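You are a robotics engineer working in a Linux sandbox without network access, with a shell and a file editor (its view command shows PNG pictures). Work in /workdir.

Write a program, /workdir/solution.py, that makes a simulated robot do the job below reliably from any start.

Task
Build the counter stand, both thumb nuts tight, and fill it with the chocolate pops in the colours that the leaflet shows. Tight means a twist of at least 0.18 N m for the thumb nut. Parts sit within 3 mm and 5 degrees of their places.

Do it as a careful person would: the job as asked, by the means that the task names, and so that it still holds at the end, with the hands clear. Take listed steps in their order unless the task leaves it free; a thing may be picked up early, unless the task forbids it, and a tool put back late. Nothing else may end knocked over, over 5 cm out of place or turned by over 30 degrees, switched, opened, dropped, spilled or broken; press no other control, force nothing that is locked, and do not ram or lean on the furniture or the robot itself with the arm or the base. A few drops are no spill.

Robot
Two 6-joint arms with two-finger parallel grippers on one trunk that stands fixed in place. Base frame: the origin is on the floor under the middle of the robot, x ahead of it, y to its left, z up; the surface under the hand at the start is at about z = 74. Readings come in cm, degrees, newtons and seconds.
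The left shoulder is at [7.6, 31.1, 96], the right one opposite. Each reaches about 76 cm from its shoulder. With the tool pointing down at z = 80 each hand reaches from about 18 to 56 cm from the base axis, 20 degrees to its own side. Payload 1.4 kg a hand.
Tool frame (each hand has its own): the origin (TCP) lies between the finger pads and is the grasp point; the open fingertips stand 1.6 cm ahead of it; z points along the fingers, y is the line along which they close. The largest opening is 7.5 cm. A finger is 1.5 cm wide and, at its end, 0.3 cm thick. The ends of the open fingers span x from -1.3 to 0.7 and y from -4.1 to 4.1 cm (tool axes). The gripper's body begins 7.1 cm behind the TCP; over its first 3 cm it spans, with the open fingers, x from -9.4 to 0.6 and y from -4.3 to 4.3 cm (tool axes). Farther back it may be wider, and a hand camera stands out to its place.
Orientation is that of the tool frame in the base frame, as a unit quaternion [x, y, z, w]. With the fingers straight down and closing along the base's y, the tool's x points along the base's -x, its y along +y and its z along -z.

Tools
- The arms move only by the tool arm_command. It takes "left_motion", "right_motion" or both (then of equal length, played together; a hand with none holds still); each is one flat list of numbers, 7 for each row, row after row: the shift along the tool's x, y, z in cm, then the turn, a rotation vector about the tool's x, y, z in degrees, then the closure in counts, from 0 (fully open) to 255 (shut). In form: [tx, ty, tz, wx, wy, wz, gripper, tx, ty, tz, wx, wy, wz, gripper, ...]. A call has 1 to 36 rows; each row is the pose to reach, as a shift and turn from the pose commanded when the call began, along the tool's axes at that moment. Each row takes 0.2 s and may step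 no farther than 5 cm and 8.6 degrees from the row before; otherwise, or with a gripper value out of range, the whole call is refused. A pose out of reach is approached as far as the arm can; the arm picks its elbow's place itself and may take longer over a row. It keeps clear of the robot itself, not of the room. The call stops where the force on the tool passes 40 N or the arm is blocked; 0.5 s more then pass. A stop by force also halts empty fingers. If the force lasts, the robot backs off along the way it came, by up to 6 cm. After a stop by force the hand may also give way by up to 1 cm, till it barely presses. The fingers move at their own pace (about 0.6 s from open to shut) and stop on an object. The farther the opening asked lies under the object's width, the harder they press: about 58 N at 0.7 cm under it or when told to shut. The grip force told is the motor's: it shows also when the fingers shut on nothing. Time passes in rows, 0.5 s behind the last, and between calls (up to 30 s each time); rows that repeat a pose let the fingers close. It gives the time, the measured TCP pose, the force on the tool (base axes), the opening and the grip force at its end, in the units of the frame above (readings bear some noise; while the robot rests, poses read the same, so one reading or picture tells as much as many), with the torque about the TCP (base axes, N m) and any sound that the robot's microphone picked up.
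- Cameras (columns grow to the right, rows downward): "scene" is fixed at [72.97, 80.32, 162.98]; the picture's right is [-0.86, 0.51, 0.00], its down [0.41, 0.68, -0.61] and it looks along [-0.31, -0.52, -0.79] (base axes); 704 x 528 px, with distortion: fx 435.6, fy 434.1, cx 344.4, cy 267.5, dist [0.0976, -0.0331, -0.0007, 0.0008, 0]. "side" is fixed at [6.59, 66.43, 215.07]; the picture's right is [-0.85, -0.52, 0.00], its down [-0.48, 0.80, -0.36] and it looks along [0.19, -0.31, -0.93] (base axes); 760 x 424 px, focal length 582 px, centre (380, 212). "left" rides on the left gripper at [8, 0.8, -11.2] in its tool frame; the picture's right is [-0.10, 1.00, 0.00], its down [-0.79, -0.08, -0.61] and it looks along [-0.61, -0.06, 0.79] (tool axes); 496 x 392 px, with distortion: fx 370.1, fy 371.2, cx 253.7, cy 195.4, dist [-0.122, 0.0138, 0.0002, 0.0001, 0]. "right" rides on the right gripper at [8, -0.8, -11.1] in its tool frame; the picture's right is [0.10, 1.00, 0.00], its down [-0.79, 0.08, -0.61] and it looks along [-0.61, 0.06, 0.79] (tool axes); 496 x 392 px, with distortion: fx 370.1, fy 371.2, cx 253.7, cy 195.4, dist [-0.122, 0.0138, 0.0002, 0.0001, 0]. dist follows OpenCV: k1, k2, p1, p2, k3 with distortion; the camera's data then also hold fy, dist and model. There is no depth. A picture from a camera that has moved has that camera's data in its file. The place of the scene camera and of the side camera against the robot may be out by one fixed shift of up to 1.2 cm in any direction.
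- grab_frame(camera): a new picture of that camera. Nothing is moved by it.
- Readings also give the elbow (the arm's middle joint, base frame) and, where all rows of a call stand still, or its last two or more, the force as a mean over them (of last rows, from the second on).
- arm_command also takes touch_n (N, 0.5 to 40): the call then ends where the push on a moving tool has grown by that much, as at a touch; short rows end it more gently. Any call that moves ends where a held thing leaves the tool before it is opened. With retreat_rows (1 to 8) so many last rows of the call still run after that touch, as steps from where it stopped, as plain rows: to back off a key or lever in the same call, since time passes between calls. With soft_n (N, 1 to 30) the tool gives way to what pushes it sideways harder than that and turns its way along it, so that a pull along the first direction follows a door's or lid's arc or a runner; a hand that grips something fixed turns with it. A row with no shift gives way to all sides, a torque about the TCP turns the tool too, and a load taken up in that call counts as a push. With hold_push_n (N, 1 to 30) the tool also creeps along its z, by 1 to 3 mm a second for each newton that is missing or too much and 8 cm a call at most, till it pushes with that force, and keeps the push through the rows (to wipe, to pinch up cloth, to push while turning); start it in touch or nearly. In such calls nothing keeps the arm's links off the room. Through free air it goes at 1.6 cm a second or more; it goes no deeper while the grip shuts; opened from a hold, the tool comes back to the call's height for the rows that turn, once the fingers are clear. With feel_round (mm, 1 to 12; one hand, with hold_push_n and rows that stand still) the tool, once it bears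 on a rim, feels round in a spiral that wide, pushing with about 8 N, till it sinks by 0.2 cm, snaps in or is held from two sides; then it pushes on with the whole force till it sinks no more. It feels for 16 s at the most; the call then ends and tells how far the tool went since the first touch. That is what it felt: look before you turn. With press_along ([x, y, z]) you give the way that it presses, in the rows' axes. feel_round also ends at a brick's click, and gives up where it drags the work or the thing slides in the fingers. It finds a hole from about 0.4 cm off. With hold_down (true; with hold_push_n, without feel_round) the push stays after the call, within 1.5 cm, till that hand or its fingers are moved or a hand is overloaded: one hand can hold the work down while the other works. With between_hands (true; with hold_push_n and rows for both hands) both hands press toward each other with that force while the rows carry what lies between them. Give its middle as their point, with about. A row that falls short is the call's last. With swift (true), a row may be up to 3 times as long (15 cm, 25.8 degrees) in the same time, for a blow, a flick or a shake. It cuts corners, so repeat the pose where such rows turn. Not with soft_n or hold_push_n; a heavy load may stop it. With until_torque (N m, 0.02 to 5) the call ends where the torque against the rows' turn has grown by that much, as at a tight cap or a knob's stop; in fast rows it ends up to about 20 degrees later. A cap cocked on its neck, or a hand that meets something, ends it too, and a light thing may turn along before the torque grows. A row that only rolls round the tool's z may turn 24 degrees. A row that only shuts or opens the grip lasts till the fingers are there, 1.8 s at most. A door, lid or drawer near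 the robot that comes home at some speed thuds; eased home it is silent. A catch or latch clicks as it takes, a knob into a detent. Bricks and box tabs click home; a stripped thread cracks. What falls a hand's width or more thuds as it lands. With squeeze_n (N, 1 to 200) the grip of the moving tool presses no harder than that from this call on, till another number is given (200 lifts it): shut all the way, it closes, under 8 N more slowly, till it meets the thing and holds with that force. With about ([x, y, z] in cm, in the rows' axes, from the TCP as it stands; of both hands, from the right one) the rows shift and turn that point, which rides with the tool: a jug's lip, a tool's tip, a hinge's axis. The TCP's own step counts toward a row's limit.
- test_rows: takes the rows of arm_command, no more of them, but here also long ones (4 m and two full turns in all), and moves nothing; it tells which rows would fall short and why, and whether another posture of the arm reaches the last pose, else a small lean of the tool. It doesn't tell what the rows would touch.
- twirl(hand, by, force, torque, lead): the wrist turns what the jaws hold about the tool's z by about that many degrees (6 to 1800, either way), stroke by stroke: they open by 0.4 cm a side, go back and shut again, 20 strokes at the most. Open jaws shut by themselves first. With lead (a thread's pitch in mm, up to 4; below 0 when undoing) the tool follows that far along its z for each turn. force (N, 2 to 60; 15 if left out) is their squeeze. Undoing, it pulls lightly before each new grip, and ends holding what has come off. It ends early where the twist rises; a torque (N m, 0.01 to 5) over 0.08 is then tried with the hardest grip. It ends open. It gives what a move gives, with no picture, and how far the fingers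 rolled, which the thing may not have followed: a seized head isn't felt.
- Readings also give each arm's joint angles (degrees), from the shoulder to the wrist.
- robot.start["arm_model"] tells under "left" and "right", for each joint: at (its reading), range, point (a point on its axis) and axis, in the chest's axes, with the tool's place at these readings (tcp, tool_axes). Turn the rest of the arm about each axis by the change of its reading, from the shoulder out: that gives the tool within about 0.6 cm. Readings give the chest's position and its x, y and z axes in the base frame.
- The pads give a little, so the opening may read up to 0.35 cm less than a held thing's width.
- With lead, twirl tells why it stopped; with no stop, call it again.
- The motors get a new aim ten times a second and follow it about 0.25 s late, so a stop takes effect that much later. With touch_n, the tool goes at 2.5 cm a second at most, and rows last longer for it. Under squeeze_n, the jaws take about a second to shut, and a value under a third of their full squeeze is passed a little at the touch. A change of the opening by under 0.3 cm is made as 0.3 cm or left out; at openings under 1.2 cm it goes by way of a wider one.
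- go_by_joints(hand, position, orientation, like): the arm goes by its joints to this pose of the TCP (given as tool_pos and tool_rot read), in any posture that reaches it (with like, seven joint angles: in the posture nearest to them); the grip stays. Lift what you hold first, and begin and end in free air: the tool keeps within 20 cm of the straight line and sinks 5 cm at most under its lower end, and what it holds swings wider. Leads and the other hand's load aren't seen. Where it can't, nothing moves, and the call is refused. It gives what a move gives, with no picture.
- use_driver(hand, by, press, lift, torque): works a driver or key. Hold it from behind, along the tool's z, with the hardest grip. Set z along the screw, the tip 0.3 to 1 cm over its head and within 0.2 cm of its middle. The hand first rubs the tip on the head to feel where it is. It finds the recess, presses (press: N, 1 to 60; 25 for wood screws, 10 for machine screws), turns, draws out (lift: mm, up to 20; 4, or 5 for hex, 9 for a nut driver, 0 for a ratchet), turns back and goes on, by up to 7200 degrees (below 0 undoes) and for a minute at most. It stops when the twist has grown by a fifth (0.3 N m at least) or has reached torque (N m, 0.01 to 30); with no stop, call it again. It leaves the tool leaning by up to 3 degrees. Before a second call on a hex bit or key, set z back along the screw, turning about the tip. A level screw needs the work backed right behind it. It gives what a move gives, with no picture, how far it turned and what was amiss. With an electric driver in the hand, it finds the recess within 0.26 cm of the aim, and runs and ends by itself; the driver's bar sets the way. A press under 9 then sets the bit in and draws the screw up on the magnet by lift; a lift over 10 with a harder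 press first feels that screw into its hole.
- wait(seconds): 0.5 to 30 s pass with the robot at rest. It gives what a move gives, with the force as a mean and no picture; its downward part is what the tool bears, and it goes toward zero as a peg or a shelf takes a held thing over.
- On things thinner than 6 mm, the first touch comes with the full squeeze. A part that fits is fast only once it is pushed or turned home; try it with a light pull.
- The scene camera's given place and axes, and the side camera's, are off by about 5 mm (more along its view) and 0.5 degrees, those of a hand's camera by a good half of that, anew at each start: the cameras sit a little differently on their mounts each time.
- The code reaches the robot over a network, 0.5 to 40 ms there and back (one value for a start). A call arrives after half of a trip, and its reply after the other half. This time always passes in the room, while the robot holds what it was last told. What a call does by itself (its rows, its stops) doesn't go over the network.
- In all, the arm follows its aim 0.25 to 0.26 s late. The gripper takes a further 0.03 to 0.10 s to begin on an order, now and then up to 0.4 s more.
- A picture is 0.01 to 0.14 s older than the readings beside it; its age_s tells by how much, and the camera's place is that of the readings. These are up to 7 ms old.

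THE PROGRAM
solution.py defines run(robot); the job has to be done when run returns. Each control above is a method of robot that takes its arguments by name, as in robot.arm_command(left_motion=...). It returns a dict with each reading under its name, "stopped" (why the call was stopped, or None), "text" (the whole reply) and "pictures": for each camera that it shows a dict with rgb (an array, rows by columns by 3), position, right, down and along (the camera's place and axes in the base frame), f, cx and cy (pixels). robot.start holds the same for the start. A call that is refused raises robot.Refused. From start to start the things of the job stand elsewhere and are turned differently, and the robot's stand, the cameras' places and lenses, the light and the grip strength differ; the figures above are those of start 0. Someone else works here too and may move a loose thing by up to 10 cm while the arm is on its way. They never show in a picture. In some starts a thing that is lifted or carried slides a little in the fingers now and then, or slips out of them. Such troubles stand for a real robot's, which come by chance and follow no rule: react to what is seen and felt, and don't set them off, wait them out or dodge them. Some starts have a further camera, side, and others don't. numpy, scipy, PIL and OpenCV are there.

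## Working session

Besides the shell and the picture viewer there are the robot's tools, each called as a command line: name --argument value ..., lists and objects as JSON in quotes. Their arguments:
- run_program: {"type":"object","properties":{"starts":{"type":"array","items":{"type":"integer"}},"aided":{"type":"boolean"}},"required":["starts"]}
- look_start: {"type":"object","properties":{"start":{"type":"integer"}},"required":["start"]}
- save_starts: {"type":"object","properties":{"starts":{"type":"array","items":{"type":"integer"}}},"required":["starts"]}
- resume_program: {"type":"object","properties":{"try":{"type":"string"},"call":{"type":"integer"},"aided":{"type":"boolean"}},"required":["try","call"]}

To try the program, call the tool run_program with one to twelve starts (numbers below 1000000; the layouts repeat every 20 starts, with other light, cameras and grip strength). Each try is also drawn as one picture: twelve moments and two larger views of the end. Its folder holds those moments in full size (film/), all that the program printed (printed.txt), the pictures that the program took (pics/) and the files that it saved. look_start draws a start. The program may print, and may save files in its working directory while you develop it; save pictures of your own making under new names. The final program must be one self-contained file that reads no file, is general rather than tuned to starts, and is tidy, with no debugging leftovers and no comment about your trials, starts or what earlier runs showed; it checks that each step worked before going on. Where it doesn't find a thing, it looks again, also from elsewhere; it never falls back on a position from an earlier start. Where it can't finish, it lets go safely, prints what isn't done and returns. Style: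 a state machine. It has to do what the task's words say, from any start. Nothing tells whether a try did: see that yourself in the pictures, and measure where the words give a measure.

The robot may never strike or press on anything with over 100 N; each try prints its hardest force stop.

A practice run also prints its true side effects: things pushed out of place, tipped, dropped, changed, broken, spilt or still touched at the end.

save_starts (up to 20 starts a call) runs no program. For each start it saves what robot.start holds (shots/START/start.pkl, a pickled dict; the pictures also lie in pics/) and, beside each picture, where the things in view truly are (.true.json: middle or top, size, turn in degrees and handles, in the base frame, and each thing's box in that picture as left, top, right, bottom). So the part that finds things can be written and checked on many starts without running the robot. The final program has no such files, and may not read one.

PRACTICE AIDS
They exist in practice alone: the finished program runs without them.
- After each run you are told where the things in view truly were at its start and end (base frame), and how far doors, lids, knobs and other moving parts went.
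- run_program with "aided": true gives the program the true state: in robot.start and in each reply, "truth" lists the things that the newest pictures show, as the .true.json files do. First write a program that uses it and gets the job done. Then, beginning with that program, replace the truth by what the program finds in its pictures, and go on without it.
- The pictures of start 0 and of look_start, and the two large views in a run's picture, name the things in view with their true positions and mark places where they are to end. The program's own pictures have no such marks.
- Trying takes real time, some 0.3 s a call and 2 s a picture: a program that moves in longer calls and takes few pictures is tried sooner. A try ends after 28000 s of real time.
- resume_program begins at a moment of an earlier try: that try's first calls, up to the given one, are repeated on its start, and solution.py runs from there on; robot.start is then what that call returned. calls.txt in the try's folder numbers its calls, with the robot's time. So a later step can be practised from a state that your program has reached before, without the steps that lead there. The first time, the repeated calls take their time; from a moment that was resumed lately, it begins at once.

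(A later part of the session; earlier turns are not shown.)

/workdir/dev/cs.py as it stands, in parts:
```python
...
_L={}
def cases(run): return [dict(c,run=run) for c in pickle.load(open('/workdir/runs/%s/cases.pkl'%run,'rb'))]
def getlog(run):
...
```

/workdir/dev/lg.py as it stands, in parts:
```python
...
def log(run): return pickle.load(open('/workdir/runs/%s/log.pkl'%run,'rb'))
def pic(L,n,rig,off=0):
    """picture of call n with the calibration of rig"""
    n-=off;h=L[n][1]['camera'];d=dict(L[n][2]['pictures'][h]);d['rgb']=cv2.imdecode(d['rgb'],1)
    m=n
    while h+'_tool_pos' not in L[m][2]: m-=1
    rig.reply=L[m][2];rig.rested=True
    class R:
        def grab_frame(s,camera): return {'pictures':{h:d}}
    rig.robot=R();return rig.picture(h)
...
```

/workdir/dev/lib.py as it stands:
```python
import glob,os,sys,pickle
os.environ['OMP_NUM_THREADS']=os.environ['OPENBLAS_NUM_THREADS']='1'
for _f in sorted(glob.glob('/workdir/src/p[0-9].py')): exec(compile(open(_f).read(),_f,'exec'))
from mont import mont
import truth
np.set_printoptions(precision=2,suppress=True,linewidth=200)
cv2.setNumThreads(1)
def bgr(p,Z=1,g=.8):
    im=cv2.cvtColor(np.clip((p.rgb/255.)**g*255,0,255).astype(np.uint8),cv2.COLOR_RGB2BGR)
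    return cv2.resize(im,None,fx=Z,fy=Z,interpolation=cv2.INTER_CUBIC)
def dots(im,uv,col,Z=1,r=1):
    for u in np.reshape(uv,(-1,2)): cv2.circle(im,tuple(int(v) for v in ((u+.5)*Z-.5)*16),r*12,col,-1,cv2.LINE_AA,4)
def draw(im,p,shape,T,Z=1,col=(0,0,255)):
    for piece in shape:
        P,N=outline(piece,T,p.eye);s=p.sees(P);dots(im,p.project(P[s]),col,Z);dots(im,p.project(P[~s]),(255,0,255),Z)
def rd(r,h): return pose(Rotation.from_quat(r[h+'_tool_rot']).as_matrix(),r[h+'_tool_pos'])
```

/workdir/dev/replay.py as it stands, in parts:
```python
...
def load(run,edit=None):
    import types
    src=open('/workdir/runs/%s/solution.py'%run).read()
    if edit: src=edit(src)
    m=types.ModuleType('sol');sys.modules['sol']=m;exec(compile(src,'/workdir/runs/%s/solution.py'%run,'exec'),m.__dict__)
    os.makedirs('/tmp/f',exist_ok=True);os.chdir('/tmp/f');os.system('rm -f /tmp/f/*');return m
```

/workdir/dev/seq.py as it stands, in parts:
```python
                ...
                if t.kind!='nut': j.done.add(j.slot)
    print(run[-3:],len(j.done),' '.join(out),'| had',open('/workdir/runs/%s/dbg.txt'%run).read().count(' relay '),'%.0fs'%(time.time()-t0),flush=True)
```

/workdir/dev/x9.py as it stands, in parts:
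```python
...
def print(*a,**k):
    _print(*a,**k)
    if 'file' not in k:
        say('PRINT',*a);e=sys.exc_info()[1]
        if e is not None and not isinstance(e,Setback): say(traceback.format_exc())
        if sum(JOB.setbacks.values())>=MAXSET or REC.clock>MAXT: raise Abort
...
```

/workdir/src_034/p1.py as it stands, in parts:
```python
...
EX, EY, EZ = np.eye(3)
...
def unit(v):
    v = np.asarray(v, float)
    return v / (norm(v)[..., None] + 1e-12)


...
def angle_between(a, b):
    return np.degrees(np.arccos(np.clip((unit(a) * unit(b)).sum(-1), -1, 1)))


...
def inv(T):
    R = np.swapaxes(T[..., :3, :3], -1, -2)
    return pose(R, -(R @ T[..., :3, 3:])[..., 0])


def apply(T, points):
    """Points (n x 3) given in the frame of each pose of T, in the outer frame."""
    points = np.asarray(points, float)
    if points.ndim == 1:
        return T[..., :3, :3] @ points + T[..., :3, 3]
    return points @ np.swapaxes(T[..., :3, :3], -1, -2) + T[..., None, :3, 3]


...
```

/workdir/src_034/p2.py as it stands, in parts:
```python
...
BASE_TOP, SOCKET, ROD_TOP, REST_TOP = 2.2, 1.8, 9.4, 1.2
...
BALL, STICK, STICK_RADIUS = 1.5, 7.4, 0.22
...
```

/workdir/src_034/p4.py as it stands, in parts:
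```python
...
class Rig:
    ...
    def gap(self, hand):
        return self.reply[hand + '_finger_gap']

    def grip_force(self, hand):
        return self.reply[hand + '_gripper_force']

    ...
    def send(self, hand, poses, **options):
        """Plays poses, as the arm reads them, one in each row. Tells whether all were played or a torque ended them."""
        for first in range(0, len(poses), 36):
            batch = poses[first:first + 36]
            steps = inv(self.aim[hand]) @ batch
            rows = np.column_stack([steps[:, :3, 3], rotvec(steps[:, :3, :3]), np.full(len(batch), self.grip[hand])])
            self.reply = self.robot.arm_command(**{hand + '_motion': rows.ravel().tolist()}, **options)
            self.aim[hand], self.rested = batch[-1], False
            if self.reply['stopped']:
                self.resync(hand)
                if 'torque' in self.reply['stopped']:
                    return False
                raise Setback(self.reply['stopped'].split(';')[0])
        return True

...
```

```bash
cd /workdir/runs; grep "XOPEN\|XALL\|PRINT" 035_start41*/dbg.txt | cut -d: -f2- | cut -c1-150; grep "XLEAN\|XSETT\|XOPEN" 035_start415/dbg.txt | head -50 | cut -c1-150
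```

```text
[149 227s] XOPEN w 3.00 ytilt -18 before 1 lean 1.5 0.71 after 1
[170 241s] XOPEN w 3.00 ytilt -19 before 0 lean 4.9 0.67 after 5
[221 290s] XOPEN w 3.00 ytilt -17 before 1 lean 4.7 0.53 after 6
[225 293s] XALL [7]
[285 352s] XOPEN w 3.00 ytilt 15 before 1 lean 4.0 0.62 after 4
[329 385s] XOPEN w 3.00 ytilt 13 before 1 lean 3.4 0.64 after 3
[349 399s] XOPEN w 3.00 ytilt 13 before 1 lean 4.2 0.66 after 5
[353 402s] XALL [6, 5]
[415 475s] XOPEN w 3.00 ytilt -32 before 1 lean 4.4 0.67 after 4
[447 497s] XOPEN w 3.00 ytilt -32 before 1 lean 4.7 0.68 after 5
[485 525s] XOPEN w 3.00 ytilt -33 before 1 lean 0.3 0.69 after 0
[489 528s] XALL [6, 9, 6]
[553 622s] XOPEN w 3.00 ytilt 1 before 1 lean 3.2 0.73 after 3
[594 664s] XOPEN w 3.00 ytilt 4 before 1 lean 4.2 0.71 after 5
[628 697s] XOPEN w 3.00 ytilt 1 before 0 lean 6.9 0.72 after 7
[632 700s] XALL [6, 6, 6, 6]
[686 773s] XOPEN w 3.00 ytilt -25 before 1 lean 5.1 0.74 after 6
[744 834s] XOPEN w 3.00 ytilt -26 before 1 lean 2.4 0.72 after 1
[762 852s] XOPEN w 3.00 ytilt -26 before 1 lean 3.5 0.70 after 4
[766 856s] XALL [6, 6, 6, 6, 5]
[777 882s] PRINT The stand is built and filled.
[166 244s] XOPEN w 3.00 ytilt 15 before 0 lean 3.8 0.73 after 4
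[225 303s] XOPEN w 3.00 ytilt 15 before 1 lean 4.8 0.71 after 5
[253 331s] XOPEN w 3.00 ytilt 14 before 0 lean 4.5 0.74 after 5
[257 334s] XALL [5]
[345 448s] XOPEN w 3.00 ytilt -18 before 0 lean 0.8 0.71 after 1
[378 482s] XOPEN w 3.00 ytilt -18 before 0 lean 4.1 0.72 after 4
[409 511s] XOPEN w 3.00 ytilt -19 before 1 lean 3.6 0.73 after 4
[413 514s] XALL [6, 3]
[485 608s] XOPEN w 3.00 ytilt -18 before 0 lean 0.8 0.73 after 1
[514 637s] XOPEN w 3.00 ytilt -18 before 1 lean 4.1 0.73 after 4
[551 675s] XOPEN w 3.00 ytilt -17 before 1 lean 3.2 0.72 after 3
[555 678s] XALL [6, 6, 3]
[560 688s] PRINT pick: the white lies otherwise than planned for
[570 704s] PRINT set_down: stopped in row 8 (left hand): the held thing left the tool
[683 862s] XOPEN w 3.00 ytilt 39 before 1 lean 4.6 0.47 after 6
[740 921s] XOPEN w 3.00 ytilt 40 before 6 lean 1.5 0.65 after 2
[767 946s] XOPEN w 3.00 ytilt 40 before 0 lean 2.9 0.67 after 2
[771 950s] XALL [6, 6, 6, 5]
[826 1016s] XOPEN w 3.00 ytilt 35 before 1 lean 5.7 0.65 after 6
[859 1041s] XOPEN w 3.00 ytilt 36 before 0 lean 5.0 0.66 after 5
[865 1047s] PRINT put: the milk left the hand
[982 1208s] XOPEN w 3.00 ytilt -2 before 0 lean 5.1 0.29 after 5
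[1029 1250s] XOPEN w 3.00 ytilt -3 before 1 lean 5.7 0.66 after 4
[1057 1272s] XOPEN w 3.00 ytilt -2 before 0 lean 2.2 0.24 after 5
[1061 1275s] XALL [6, 6, 6, 6, 5]
[1071 1296s] PRINT The stand is built and filled.
[143 224s] XLEAN 0 [-0.15  0.42] 0.4 ball [-0.02 -0.01  0.  ] [ -4.18 -10.83   6.65] 0.4 TRUE (array([ -4.2, -10.8,   6.7]), 1, -6.0)
[143 224s] XSETTLE 0.03
[145 224s] XLEAN 1 [-0.15  0.42] 0.4 ball [-0.02 -0.01  0.  ] [ -4.19 -10.83   6.65] 0.4 TRUE (array([ -4.2, -10.8,   6.7]), 1, -6.0)
[149 227s] XOPEN w 3.00 ytilt -18 before 1 lean 1.5 0.71 after 1
[156 232s] XLEAN 0 [ 2.34 -0.63] 2.4 ball [ 0.28 -0.1  -0.  ] [ -4.05 -10.72   6.65] 2.4 TRUE (array([ -4. , -10.7,   6.7]), 2, -6.0)
[159 236s] XSETTLE 0.05
[162 237s] XLEAN 1 [ 2.14 -0.37] 2.2 ball [0.24 0.03 0.  ] [ -4.16 -10.67   6.65] 2.2 TRUE (array([ -4.1, -10.7,   6.7]), 2, -6.0)
[163 238s] XSETTLE 0.04
[166 239s] XLEAN 2 [ 0.08 -0.2 ] 0.2 ball [-0.01  0.03  0.02] [ -4.24 -10.78   6.67] 0.2 TRUE (array([ -4.2, -10.8,   6.7]), 0, -4.0)
[170 241s] XOPEN w 3.00 ytilt -19 before 0 lean 4.9 0.67 after 5
[176 246s] XLEAN 0 [ 5.65 -1.4 ] 5.8 ball [ 0.65 -0.15 -0.06] [ -3.93 -10.59   6.61] 6.3 TRUE (array([ -3.9, -10.6,   6.6]), 5, -5.0)
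[182 252s] XSETTLE 0.09
[185 253s] XLEAN 1 [ 1.31 -1.1 ] 1.7 ball [ 0.13 -0.06  0.  ] [ -4.16 -10.76   6.66] 1.7 TRUE (array([ -4.2, -10.8,   6.7]), 1, -3.0)
[188 256s] XSETTLE 0.07
[194 264s] XLEAN 2 [ 0.57 -1.09] 1.2 ball [ 0.03 -0.06  0.02] [ -4.2  -10.81   6.67] 1.3 TRUE (array([ -4.2, -10.8,   6.7]), 1, -2.0)
[199 269s] XSETTLE 0.06
[205 276s] XLEAN 3 [-0.95 -0.8 ] 1.2 ball [-0.17 -0.03  0.06] [ -4.29 -10.89   6.71] 1.2 TRUE (array([ -4.3, -10.9,   6.7]), 1, -2.0)
[211 281s] XSETTLE 0.12
[221 290s] XOPEN w 3.00 ytilt -17 before 1 lean 4.7 0.53 after 6
[261 336s] XLEAN 0 [ 1.53 -0.44] 1.6 ball [ 0.13 -0.02  0.11] [-4.16 -5.43  6.76] 1.6 TRUE (array([-4.1, -5.5,  6.7]), 1, -29.0)
[267 342s] XSETTLE 0.20
[270 343s] XLEAN 1 [ 2.32 -0.14] 2.3 ball [0.22 0.02 0.1 ] [-4.11 -5.44  6.75] 2.4 TRUE (array([-4.1, -5.5,  6.7]), 2, -29.0)
[274 348s] XSETTLE 0.04
[277 348s] XLEAN 2 [1.15 0.03] 1.2 ball [0.06 0.03 0.09] [-4.19 -5.37  6.75] 1.4 TRUE (array([-4.2, -5.4,  6.7]), 1, -29.0)
[277 348s] XSETTLE 0.07
[279 348s] XLEAN 3 [ 1.17 -0.  ] 1.2 ball [0.06 0.02 0.09] [-4.19 -5.38  6.74] 1.4 TRUE (array([-4.2, -5.4,  6.7]), 1, -29.0)
[279 348s] XSETTLE 0.07
[285 352s] XOPEN w 3.00 ytilt 15 before 1 lean 4.0 0.62 after 4
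[291 356s] XLEAN 0 [-3.74 -4.93] 6.2 ball [-0.43 -0.62  0.03] [-4.62 -5.52  6.69] 6.2 TRUE (array([-4.6, -5.5,  6.6]), 6, -31.0)
[297 362s] XSETTLE 0.18
[300 363s] XLEAN 1 [ 1.48 -0.14] 1.5 ball [0.15 0.06 0.13] [-4.1  -5.4   6.78] 1.5 TRUE (array([-4.1, -5.5,  6.7]), 2, -34.0)
[306 369s] XSETTLE 0.13
[309 370s] XLEAN 2 [ 1.77 -0.66] 1.9 ball [ 0.15 -0.05  0.14] [-4.18 -5.43  6.79] 2.2 TRUE (array([-4.2, -5.5,  6.7]), 2, -35.0)
[314 376s] XSETTLE 0.06
[317 377s] XLEAN 3 [ 1.28 -0.12] 1.3 ball [ 0.08 -0.01  0.09] [-4.2  -5.41  6.74] 1.3 TRUE (array([-4.2, -5.4,  6.7]), 1, -36.0)
[322 382s] XSETTLE 0.02
[329 385s] XOPEN w 3.00 ytilt 13 before 1 lean 3.4 0.64 after 3
[335 390s] XLEAN 0 [-6.39 -1.81] 6.6 ball [-0.74 -0.27  0.02] [-4.63 -5.28  6.69] 6.7 TRUE (array([-4.6, -5.3,  6.6]), 7, -39.0)
[338 394s] XSETTLE 0.07
[341 394s] XLEAN 1 [-1.43 -0.88] 1.7 ball [-0.13 -0.15  0.07] [-4.31 -5.45  6.72] 1.7 TRUE (array([-4.3, -5.4,  6.7]), 2, -38.0)
[342 396s] XSETTLE 0.06
[345 397s] XLEAN 2 [-0.23 -0.72] 0.8 ball [-0.04 -0.02  0.14] [-4.21 -5.37  6.79] 0.8 TRUE (array([-4.2, -5.5,  6.7]), 1, -38.0)
[349 399s] XOPEN w 3.00 ytilt 13 before 1 lean 4.2 0.66 after 5
[394 462s] XLEAN 0 [-1.09 -0.62] 1.3 ball [-0.08 -0.11  0.05] [-4.18  0.08  6.7 ] 1.3 TRUE (array([-4.2,  0.1,  6.6]), 1, 131.0)
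[400 468s] XSETTLE 0.12
[403 469s] XLEAN 1 [-1.04 -0.06] 1.0 ball [-0.08 -0.04  0.05] [-4.18  0.04  6.7 ] 1.0 TRUE (array([-4.2,  0.1,  6.6]), 1, 131.0)
[404 471s] XSETTLE 0.07
[407 472s] XLEAN 2 [-0.81  0.12] 0.8 ball [-0.06 -0.02  0.06] [-4.19  0.03  6.71] 0.8 TRUE (array([-4.2,  0. ,  6.6]), 1, 131.0)
[407 472s] XSETTLE 0.06
[409 472s] XLEAN 3 [-0.8   0.12] 0.8 ball [-0.05 -0.02  0.05] [-4.19  0.02  6.7 ] 0.8 TRUE (array([-4.2,  0. ,  6.6]), 1, 131.0)
```

```bash
cd /workdir/dev; cat > tmp.py <<'E'
from lg import *
import re
for run in ('035_start415','035_start418'):
    L=log(run);C=pickle.load(open('/workdir/runs/%s/cases.pkl'%run,'rb'))
    for l in open('/workdir/runs/%s/dbg.txt'%run):
        if 'XOPEN' not in l: continue
        n=int(l[1:].split()[0]);c=[c for c in C if c['n']==n][-1]
        m=max(i for i in range(n) if L[i][0]=='arm_command');hand=[k for k in L[m][1] if 'motion' in k][0].split('_')[0]
        a,b=L[m-1][2],L[m][2];T=c['tool'][hand];d=(c['result'][0]-c['T'])[:3,3]
        S=c['stand'];z=apply(inv(S),c['T'][:3,3])[2]-BASE_TOP-STICK;z2=apply(inv(S),c['result'][0][:3,3])[2]-BASE_TOP-STICK
        y=unit(T[:3,1]*[1,1,0]);f=np.cross(EZ,y);f*=np.sign(f@T[:3,2])
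        print(n,hand[0],'ytilt %3.0f'%np.degrees(np.arcsin(T[2,1])),'ztilt %3.0f'%angle_between(T[:3,2],-EZ),'fall y %.2f fwd %.2f'%(d@y,d@f),'z %.2f %.2f'%(z,z2),'arm',np.subtract(b[hand+'_tool_pos'],a[hand+'_tool_pos']).round(2),'F',a[hand+'_gripper_force'],'gap',a[hand+'_finger_gap'],'ball',apply(inv(T),c['T'][:3,3]).round(1),l.split('before')[1].strip())
E
python tmp.py
```

```text
Traceback (most recent call last):
  File "/workdir/dev/tmp.py", line 12, in <module>
    print(n,hand[0],'ytilt %3.0f'%np.degrees(np.arcsin(T[2,1])),'ztilt %3.0f'%angle_between(T[:3,2],-EZ),'fall y %.2f fwd %.2f'%(d@y,d@f),'z %.2f %.2f'%(z,z2),'arm',np.subtract(b[hand+'_tool_pos'],a[hand+'_tool_pos']).round(2),'F',a[hand+'_gripper_force'],'gap',a[hand+'_finger_gap'],'ball',apply(inv(T),c['T'][:3,3]).round(1),l.split('before')[1].strip())
                                                                                                                                                                                                     ~^^^^^^^^^^^^^^^^^^
KeyError: 'left_tool_pos'
```

```bash
cd /workdir/dev; sed -i "s/a,b=L\[m-1\]\[2\],L\[m\]\[2\];/a,b=[r[2] for r in L[:m] if hand+'_tool_pos' in r[2]][-1],L[m][2];/" tmp.py; python tmp.py
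```

```text
149 l ytilt -18 ztilt  19 fall y -0.11 fwd -0.20 z -0.35 -0.01 arm [-0.04  0.02 -0.34] F 8.6 gap 2.85 ball [-0.   0.   1.1] 1 lean 1.5 0.71 after 1
170 l ytilt -19 ztilt  20 fall y -0.32 fwd -0.50 z -0.23 -0.03 arm [-0.08  0.13 -0.25] F 2.7 gap 2.92 ball [-0.   0.   0.6] 0 lean 4.9 0.67 after 5
221 l ytilt -17 ztilt  18 fall y -0.27 fwd -0.32 z -1.29 -0.92 arm [-0.44  0.67 -1.36] F 8.7 gap 2.89 ball [-0.2 -0.   0. ] 1 lean 4.7 0.53 after 6
285 l ytilt  15 ztilt  15 fall y 0.35 fwd -0.69 z -0.14 0.07 arm [-0.46  0.39 -0.22] F 5.1 gap 2.85 ball [-0.5  0.   0.9] 1 lean 4.0 0.62 after 4
329 l ytilt  13 ztilt  13 fall y 0.30 fwd -0.16 z -0.42 -0.07 arm [-0.67  0.34 -0.5 ] F 3.1 gap 2.81 ball [-0.4  0.   0.1] 1 lean 3.4 0.64 after 3
349 l ytilt  13 ztilt  13 fall y -0.45 fwd -0.37 z 0.12 0.14 arm [ 0.21 -0.05 -0.02] F 4.2 gap 2.74 ball [-0.3 -0.1 -1. ] 1 lean 4.2 0.66 after 5
415 r ytilt -32 ztilt  63 fall y -0.24 fwd 0.83 z -0.54 0.05 arm [-0.3  -0.42 -0.59] F 8.3 gap 2.96 ball [-0.5 -0.   1. ] 1 lean 4.4 0.67 after 4
447 r ytilt -32 ztilt  62 fall y 0.75 fwd -0.13 z -0.13 0.09 arm [ 0.09 -0.47 -0.21] F 5.0 gap 2.81 ball [-1.6  0.1  0.8] 1 lean 4.7 0.68 after 5
485 r ytilt -33 ztilt  62 fall y 0.35 fwd 0.09 z 0.17 0.11 arm [ 0.21 -0.4   0.06] F 5.8 gap 2.63 ball [-2.2  0.1  0.6] 1 lean 0.3 0.69 after 0
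553 l ytilt   1 ztilt  28 fall y 0.21 fwd 0.32 z -0.27 0.04 arm [ 0.58  0.26 -0.36] F 6.1 gap 2.96 ball [-0.2  0.2  1.1] 1 lean 3.2 0.73 after 3
594 l ytilt   4 ztilt  28 fall y -0.23 fwd -0.02 z -0.18 0.05 arm [-0.8   0.08 -0.24] F 6.4 gap 3.0 ball [ 0.3 -0.1  0.6] 1 lean 4.2 0.71 after 5
628 l ytilt   1 ztilt  27 fall y 0.37 fwd 0.27 z -0.16 0.05 arm [ 1.18  0.14 -0.29] F 8.7 gap 2.96 ball [0.6 0.2 0.4] 0 lean 6.9 0.72 after 7
686 l ytilt -25 ztilt  36 fall y 0.66 fwd 0.51 z -0.49 0.06 arm [ 0.05  0.37 -0.61] F 6.3 gap 2.96 ball [0.  0.1 0.8] 1 lean 5.1 0.74 after 6
744 l ytilt -26 ztilt  36 fall y -0.16 fwd 0.16 z -0.08 -0.16 arm [ 0.07  0.19 -0.16] F 7.2 gap 2.92 ball [0.7 0.  0.1] 1 lean 2.4 0.72 after 1
762 l ytilt -26 ztilt  36 fall y -0.39 fwd -0.08 z 0.09 0.07 arm [0.   0.01 0.  ] F 6.3 gap 2.77 ball [ 1.1  0.  -0.1] 1 lean 3.5 0.70 after 4
166 r ytilt  15 ztilt  41 fall y -0.47 fwd -0.06 z -0.14 0.10 arm [ 0.02 -0.16 -0.23] F 6.6 gap 2.88 ball [0.1 0.  0.7] 0 lean 3.8 0.73 after 4
225 r ytilt  15 ztilt  40 fall y 0.32 fwd 0.57 z -0.23 -0.00 arm [-0.03 -0.18 -0.29] F 6.3 gap 2.9 ball [0.5 0.1 0.3] 1 lean 4.8 0.71 after 5
253 r ytilt  14 ztilt  39 fall y -0.06 fwd 0.62 z 0.07 -0.03 arm [ 0.04  0.01 -0.02] F 5.5 gap 2.75 ball [ 1.3 -0.1 -0.1] 0 lean 4.5 0.74 after 5
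345 l ytilt -18 ztilt  48 fall y -0.15 fwd -0.06 z -0.18 0.08 arm [-0.08 -0.01 -0.24] F 5.0 gap 2.81 ball [ 0.2 -0.   1. ] 0 lean 0.8 0.71 after 1
378 l ytilt -18 ztilt  47 fall y 0.55 fwd -0.29 z -0.10 0.08 arm [ 0.28  0.04 -0.16] F 7.7 gap 2.79 ball [ 0.6 -0.   0.5] 0 lean 4.1 0.72 after 4
409 l ytilt -19 ztilt  47 fall y 0.41 fwd -0.15 z 0.06 0.05 arm [ 0.36  0.01 -0.02] F 6.8 gap 2.77 ball [0.7 0.  0.1] 1 lean 3.6 0.73 after 4
485 l ytilt -18 ztilt  32 fall y 0.15 fwd 0.27 z -0.10 0.12 arm [ 0.26  0.23 -0.21] F 6.6 gap 2.88 ball [ 0.3 -0.   0.5] 0 lean 0.8 0.73 after 1
514 l ytilt -18 ztilt  32 fall y 0.54 fwd -0.40 z 0.07 0.15 arm [ 0.36  0.03 -0.06] F 6.0 gap 2.88 ball [ 0.4 -0.  -0.2] 1 lean 4.1 0.73 after 4
551 l ytilt -17 ztilt  31 fall y 0.15 fwd -0.25 z 0.12 0.04 arm [0.02 0.04 0.02] F 3.3 gap 2.83 ball [ 0.5 -0.  -0.6] 1 lean 3.2 0.72 after 3
683 l ytilt  39 ztilt  79 fall y -0.60 fwd 0.18 z -0.53 0.02 arm [-0.13  0.22 -0.61] F 7.3 gap 2.96 ball [-0.5 -0.   0.8] 1 lean 4.6 0.47 after 6
740 l ytilt  40 ztilt  78 fall y 0.66 fwd -0.22 z -0.43 0.05 arm [ 0.36  0.63 -0.41] F 9.0 gap 2.92 ball [-1.6 -0.6  0.9] 6 lean 1.5 0.65 after 2
767 l ytilt  40 ztilt  79 fall y 0.08 fwd 0.01 z -0.07 0.06 arm [ 0.11  0.17 -0.13] F 4.2 gap 3.44 ball [-1.4  0.2  0.8] 0 lean 2.9 0.67 after 2
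826 l ytilt  35 ztilt  69 fall y -0.59 fwd 0.34 z -0.52 0.04 arm [-0.18  0.26 -0.6 ] F 6.4 gap 2.98 ball [-0.4  0.   0.9] 1 lean 5.7 0.65 after 6
859 l ytilt  36 ztilt  69 fall y 0.28 fwd 0.47 z 0.13 0.01 arm [-0.01  0.    0.01] F 5.4 gap 2.71 ball [-1.6  0.   1.1] 0 lean 5.0 0.66 after 5
982 l ytilt  -2 ztilt   9 fall y -0.37 fwd 0.22 z -0.95 -0.98 arm [-1.06  0.35 -0.95] F 5.7 gap 2.92 ball [-0.  -0.1  0.5] 0 lean 5.1 0.29 after 5
1029 l ytilt  -3 ztilt   9 fall y 0.40 fwd 0.90 z -0.01 -0.19 arm [-0.15 -0.19 -0.01] F 6.6 gap 2.79 ball [-0.5 -0.  -0.5] 1 lean 5.7 0.66 after 4
1057 l ytilt  -2 ztilt   8 fall y -0.20 fwd 0.77 z -0.38 -0.33 arm [-0.59 -0.07 -0.33] F 6.4 gap 2.79 ball [-0.8 -0.2 -0.5] 0 lean 2.2 0.24 after 5
```

```bash
cd /workdir; sed -n 1,62p src/p6.py; sed -n '/    def close_look/,/    def [a-z_]*(self.*):$/p' src/p6.py | head -30; grep -n "^FAR\|^def clearance" -A1 src/p4.py; sed -n '/^class Thing/,/^def /p' src/p4.py | head -50; sed -n '/^def refit_pop/,/^def refit(/p' src/p3.py; sed -n '/^def along/,/^def /p' src/p1.py
```

```text
# ------------------------------------------------------------------------------------ the scene

class Scene:
    """What is known of the table, and the looking that it takes to know it."""

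    def __init__(self, rig):
        self.rig, self.calibration = rig, rig.calibration
        self.leaflet, self.fixtures, self.loose, self.spots = None, [], [], np.zeros((0, 3))
        self.mounted = {}
        self.pictures = []

    @property
    def stand(self):
        return self.calibration.stand

    @property
    def built(self):
        """The things that are on the stand."""
        return [Thing(thing.kind, self.stand @ thing.pose) for thing in self.mounted.values()]

    @property
    def stand_shape(self):
        shape, threads = list(BASE_SHAPE), dict(THREADS)
        for slot, thing in self.mounted.items():
            if slot.kind == 'shelf':
                shape += placed(SHELF_SHAPE, thing.pose)
            if slot.kind == 'nut':
                del threads[slot.y]
        return shape + list(threads.values())

    def solids(self, but=None):
        """All that stands in the way, but for one loose thing or the thing in one slot."""
        things = self.fixtures + [thing for slot, thing in zip(self.mounted, self.built) if slot != but] + self.loose
        base = solids_of('base', self.stand) if self.calibration.places else []
        return base + [solid for thing in things if thing is not but for solid in thing.solids]

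    def unexplored(self):
        """The known solids, and all the room that things not yet found may take."""
        low = [Unknown(*block(flat(60, 20), 60, 100, -60, 12))]
        if self.leaflet is not None:
            return low + self.solids() + [block(self.leaflet @ PAGE @ pose(p=30 * EX), 20, 100, -10, 42)]
        front = self.stand[0, 3] + 14 if self.calibration.places else 50
        return low + [Unknown(*block(flat(front, 20) @ PAGE @ pose(p=40 * EX), 40, 100, -40, 32))]

    def look(self, hand, held=None, roughly=False):
        picture = self.rig.picture(hand)
        if self.calibration.places:
            self.register(picture, held, roughly)
        return picture

    def register(self, picture, held=None, roughly=False):
        """Fits a picture to the stand, which also improves the calibration.

        For work at the stand, held lists what is in the hands; a small part of the stand will do then.
        """
        stand, camera, doubt, free = self.stand, picture.camera, picture.doubt, picture.free
        sigma = np.sqrt(np.diag(doubt))
        reach = 3 + 14 * norm(sigma[:3]) + 28 * norm(sigma[3:])
        unsure = roughly and reach > 22
        if unsure:
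    def close_look(self, points, near, solids, hands=HANDS, facing=EZ, earlier=()):
        """A picture of some points from nearby, from about the facing direction and unlike earlier ones."""
        centre, options = points.mean(0), []
        for hand in hands:
            postures, cameras = self.rig.viewpoints(hand, centre, near, 50, 15)
            eyes = cameras[:, :3, 3]
            shown = self.share_in_view(hand, cameras, points) & in_sight(eyes, points, solids)
            novelty = np.min([np.minimum(angle_between(eyes - centre, p.eye - centre), 40) for p in earlier] or [0], 0)
            merits = (60 * shown.mean(1) - norm(eyes - centre) - angle_between(eyes - centre, facing) / 4 + novelty / 2
                      - 2 * effort(self.rig.q(hand), postures))
            options.append((hand, postures, np.where(self.rig.room(hand, postures, self.unexplored()) > 1.5, merits, -np.inf)))
        return self.look_from(*max(options, key=lambda option: option[2].max(initial=-np.inf)), self.unexplored())

    def find_fixtures(self, view):
7:FAR = 4.0
8-
--
76:def clearance(spheres, solids, floor=TABLE):
77-    """The least distance, up to FAR, of each set of spheres (..., n, 4) from the solids and the table."""
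class Thing:
    """Something on the table, and how well it was made out. A pop is whole if its stick was seen."""

    def __init__(self, kind, T, merit=1.0):
        self.kind, self.pose, self.merit, self.whole = kind, T, merit, True

    @property
    def point(self):
        return self.pose[:3, 3]

    @property
    def solids(self):
        return solids_of(self.kind, self.pose)

    def level(self):
        """Takes a small thing to lie right on the table, if it was seen about there."""
        standing = abs(self.pose[2, 2]) > 0.5
        height = ROUND[self.kind][int(standing)] if self.kind in ROUND else BALL
        if self.kind != 'shelf' and abs(TABLE + height - self.point[2]) < 0.6:
            axis = self.pose[:3, 2] * (1 if self.kind in FLAVOURS else EZ if standing else 1 - EZ)
            self.pose = along(vec(*self.point[:2], TABLE + height), axis, self.pose[:3, 0])


def clearance(spheres, solids, floor=TABLE):
def refit_pop(pictures, flavour, T, doubt, reach, ground=None):
    """A pop's pose near T: first by its ball and rings, then with its stick as well."""
    nearest = min(pictures, key=lambda picture: norm(picture.eye - T[:3, 3]))
    head = [SHAPES[flavour][0]._replace(ground=ground)] + RINGS[flavour]
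    ball = fit_thing(pictures, head, T, doubt, 5, seek_ball(nearest, flavour, T, doubt, reach))
    turns = RNG.multivariate_normal(np.zeros(3), ball.doubt[:3, :3] + np.eye(3), 600) * RNG.uniform(0, 2.5, (600, 1))
    stick, score = find_stick(pictures, ball.pose[:3, 3], flavour, -rot(turns) @ ball.pose[:3, 2])
    guess = along(ball.pose[:3, 3], -stick, T[:3, 0]) if score > 0.25 else ball.pose
    fit = fit_thing(pictures, head + SHAPES[flavour][1:], T, doubt, 4, guess)
    return fit.pose, max(likeness(pictures, flavour, fit), borne_out(fit, [1, 2, 3]) ** 2,
                         borne_out(fit, [0], 4) * borne_out(fit, [4]))


def refit(pictures, kind, T, doubt, reach):
def along(p, z, x=(0.6, 0.64, 0.48)):
    """The pose at p with the given z axis and its x axis as near to x as can be."""
    z = unit(z)
    y = unit(np.cross(z, x))
    return pose(np.stack(np.broadcast_arrays(np.cross(y, z), y, z), -1), p)


def inv(T):
```

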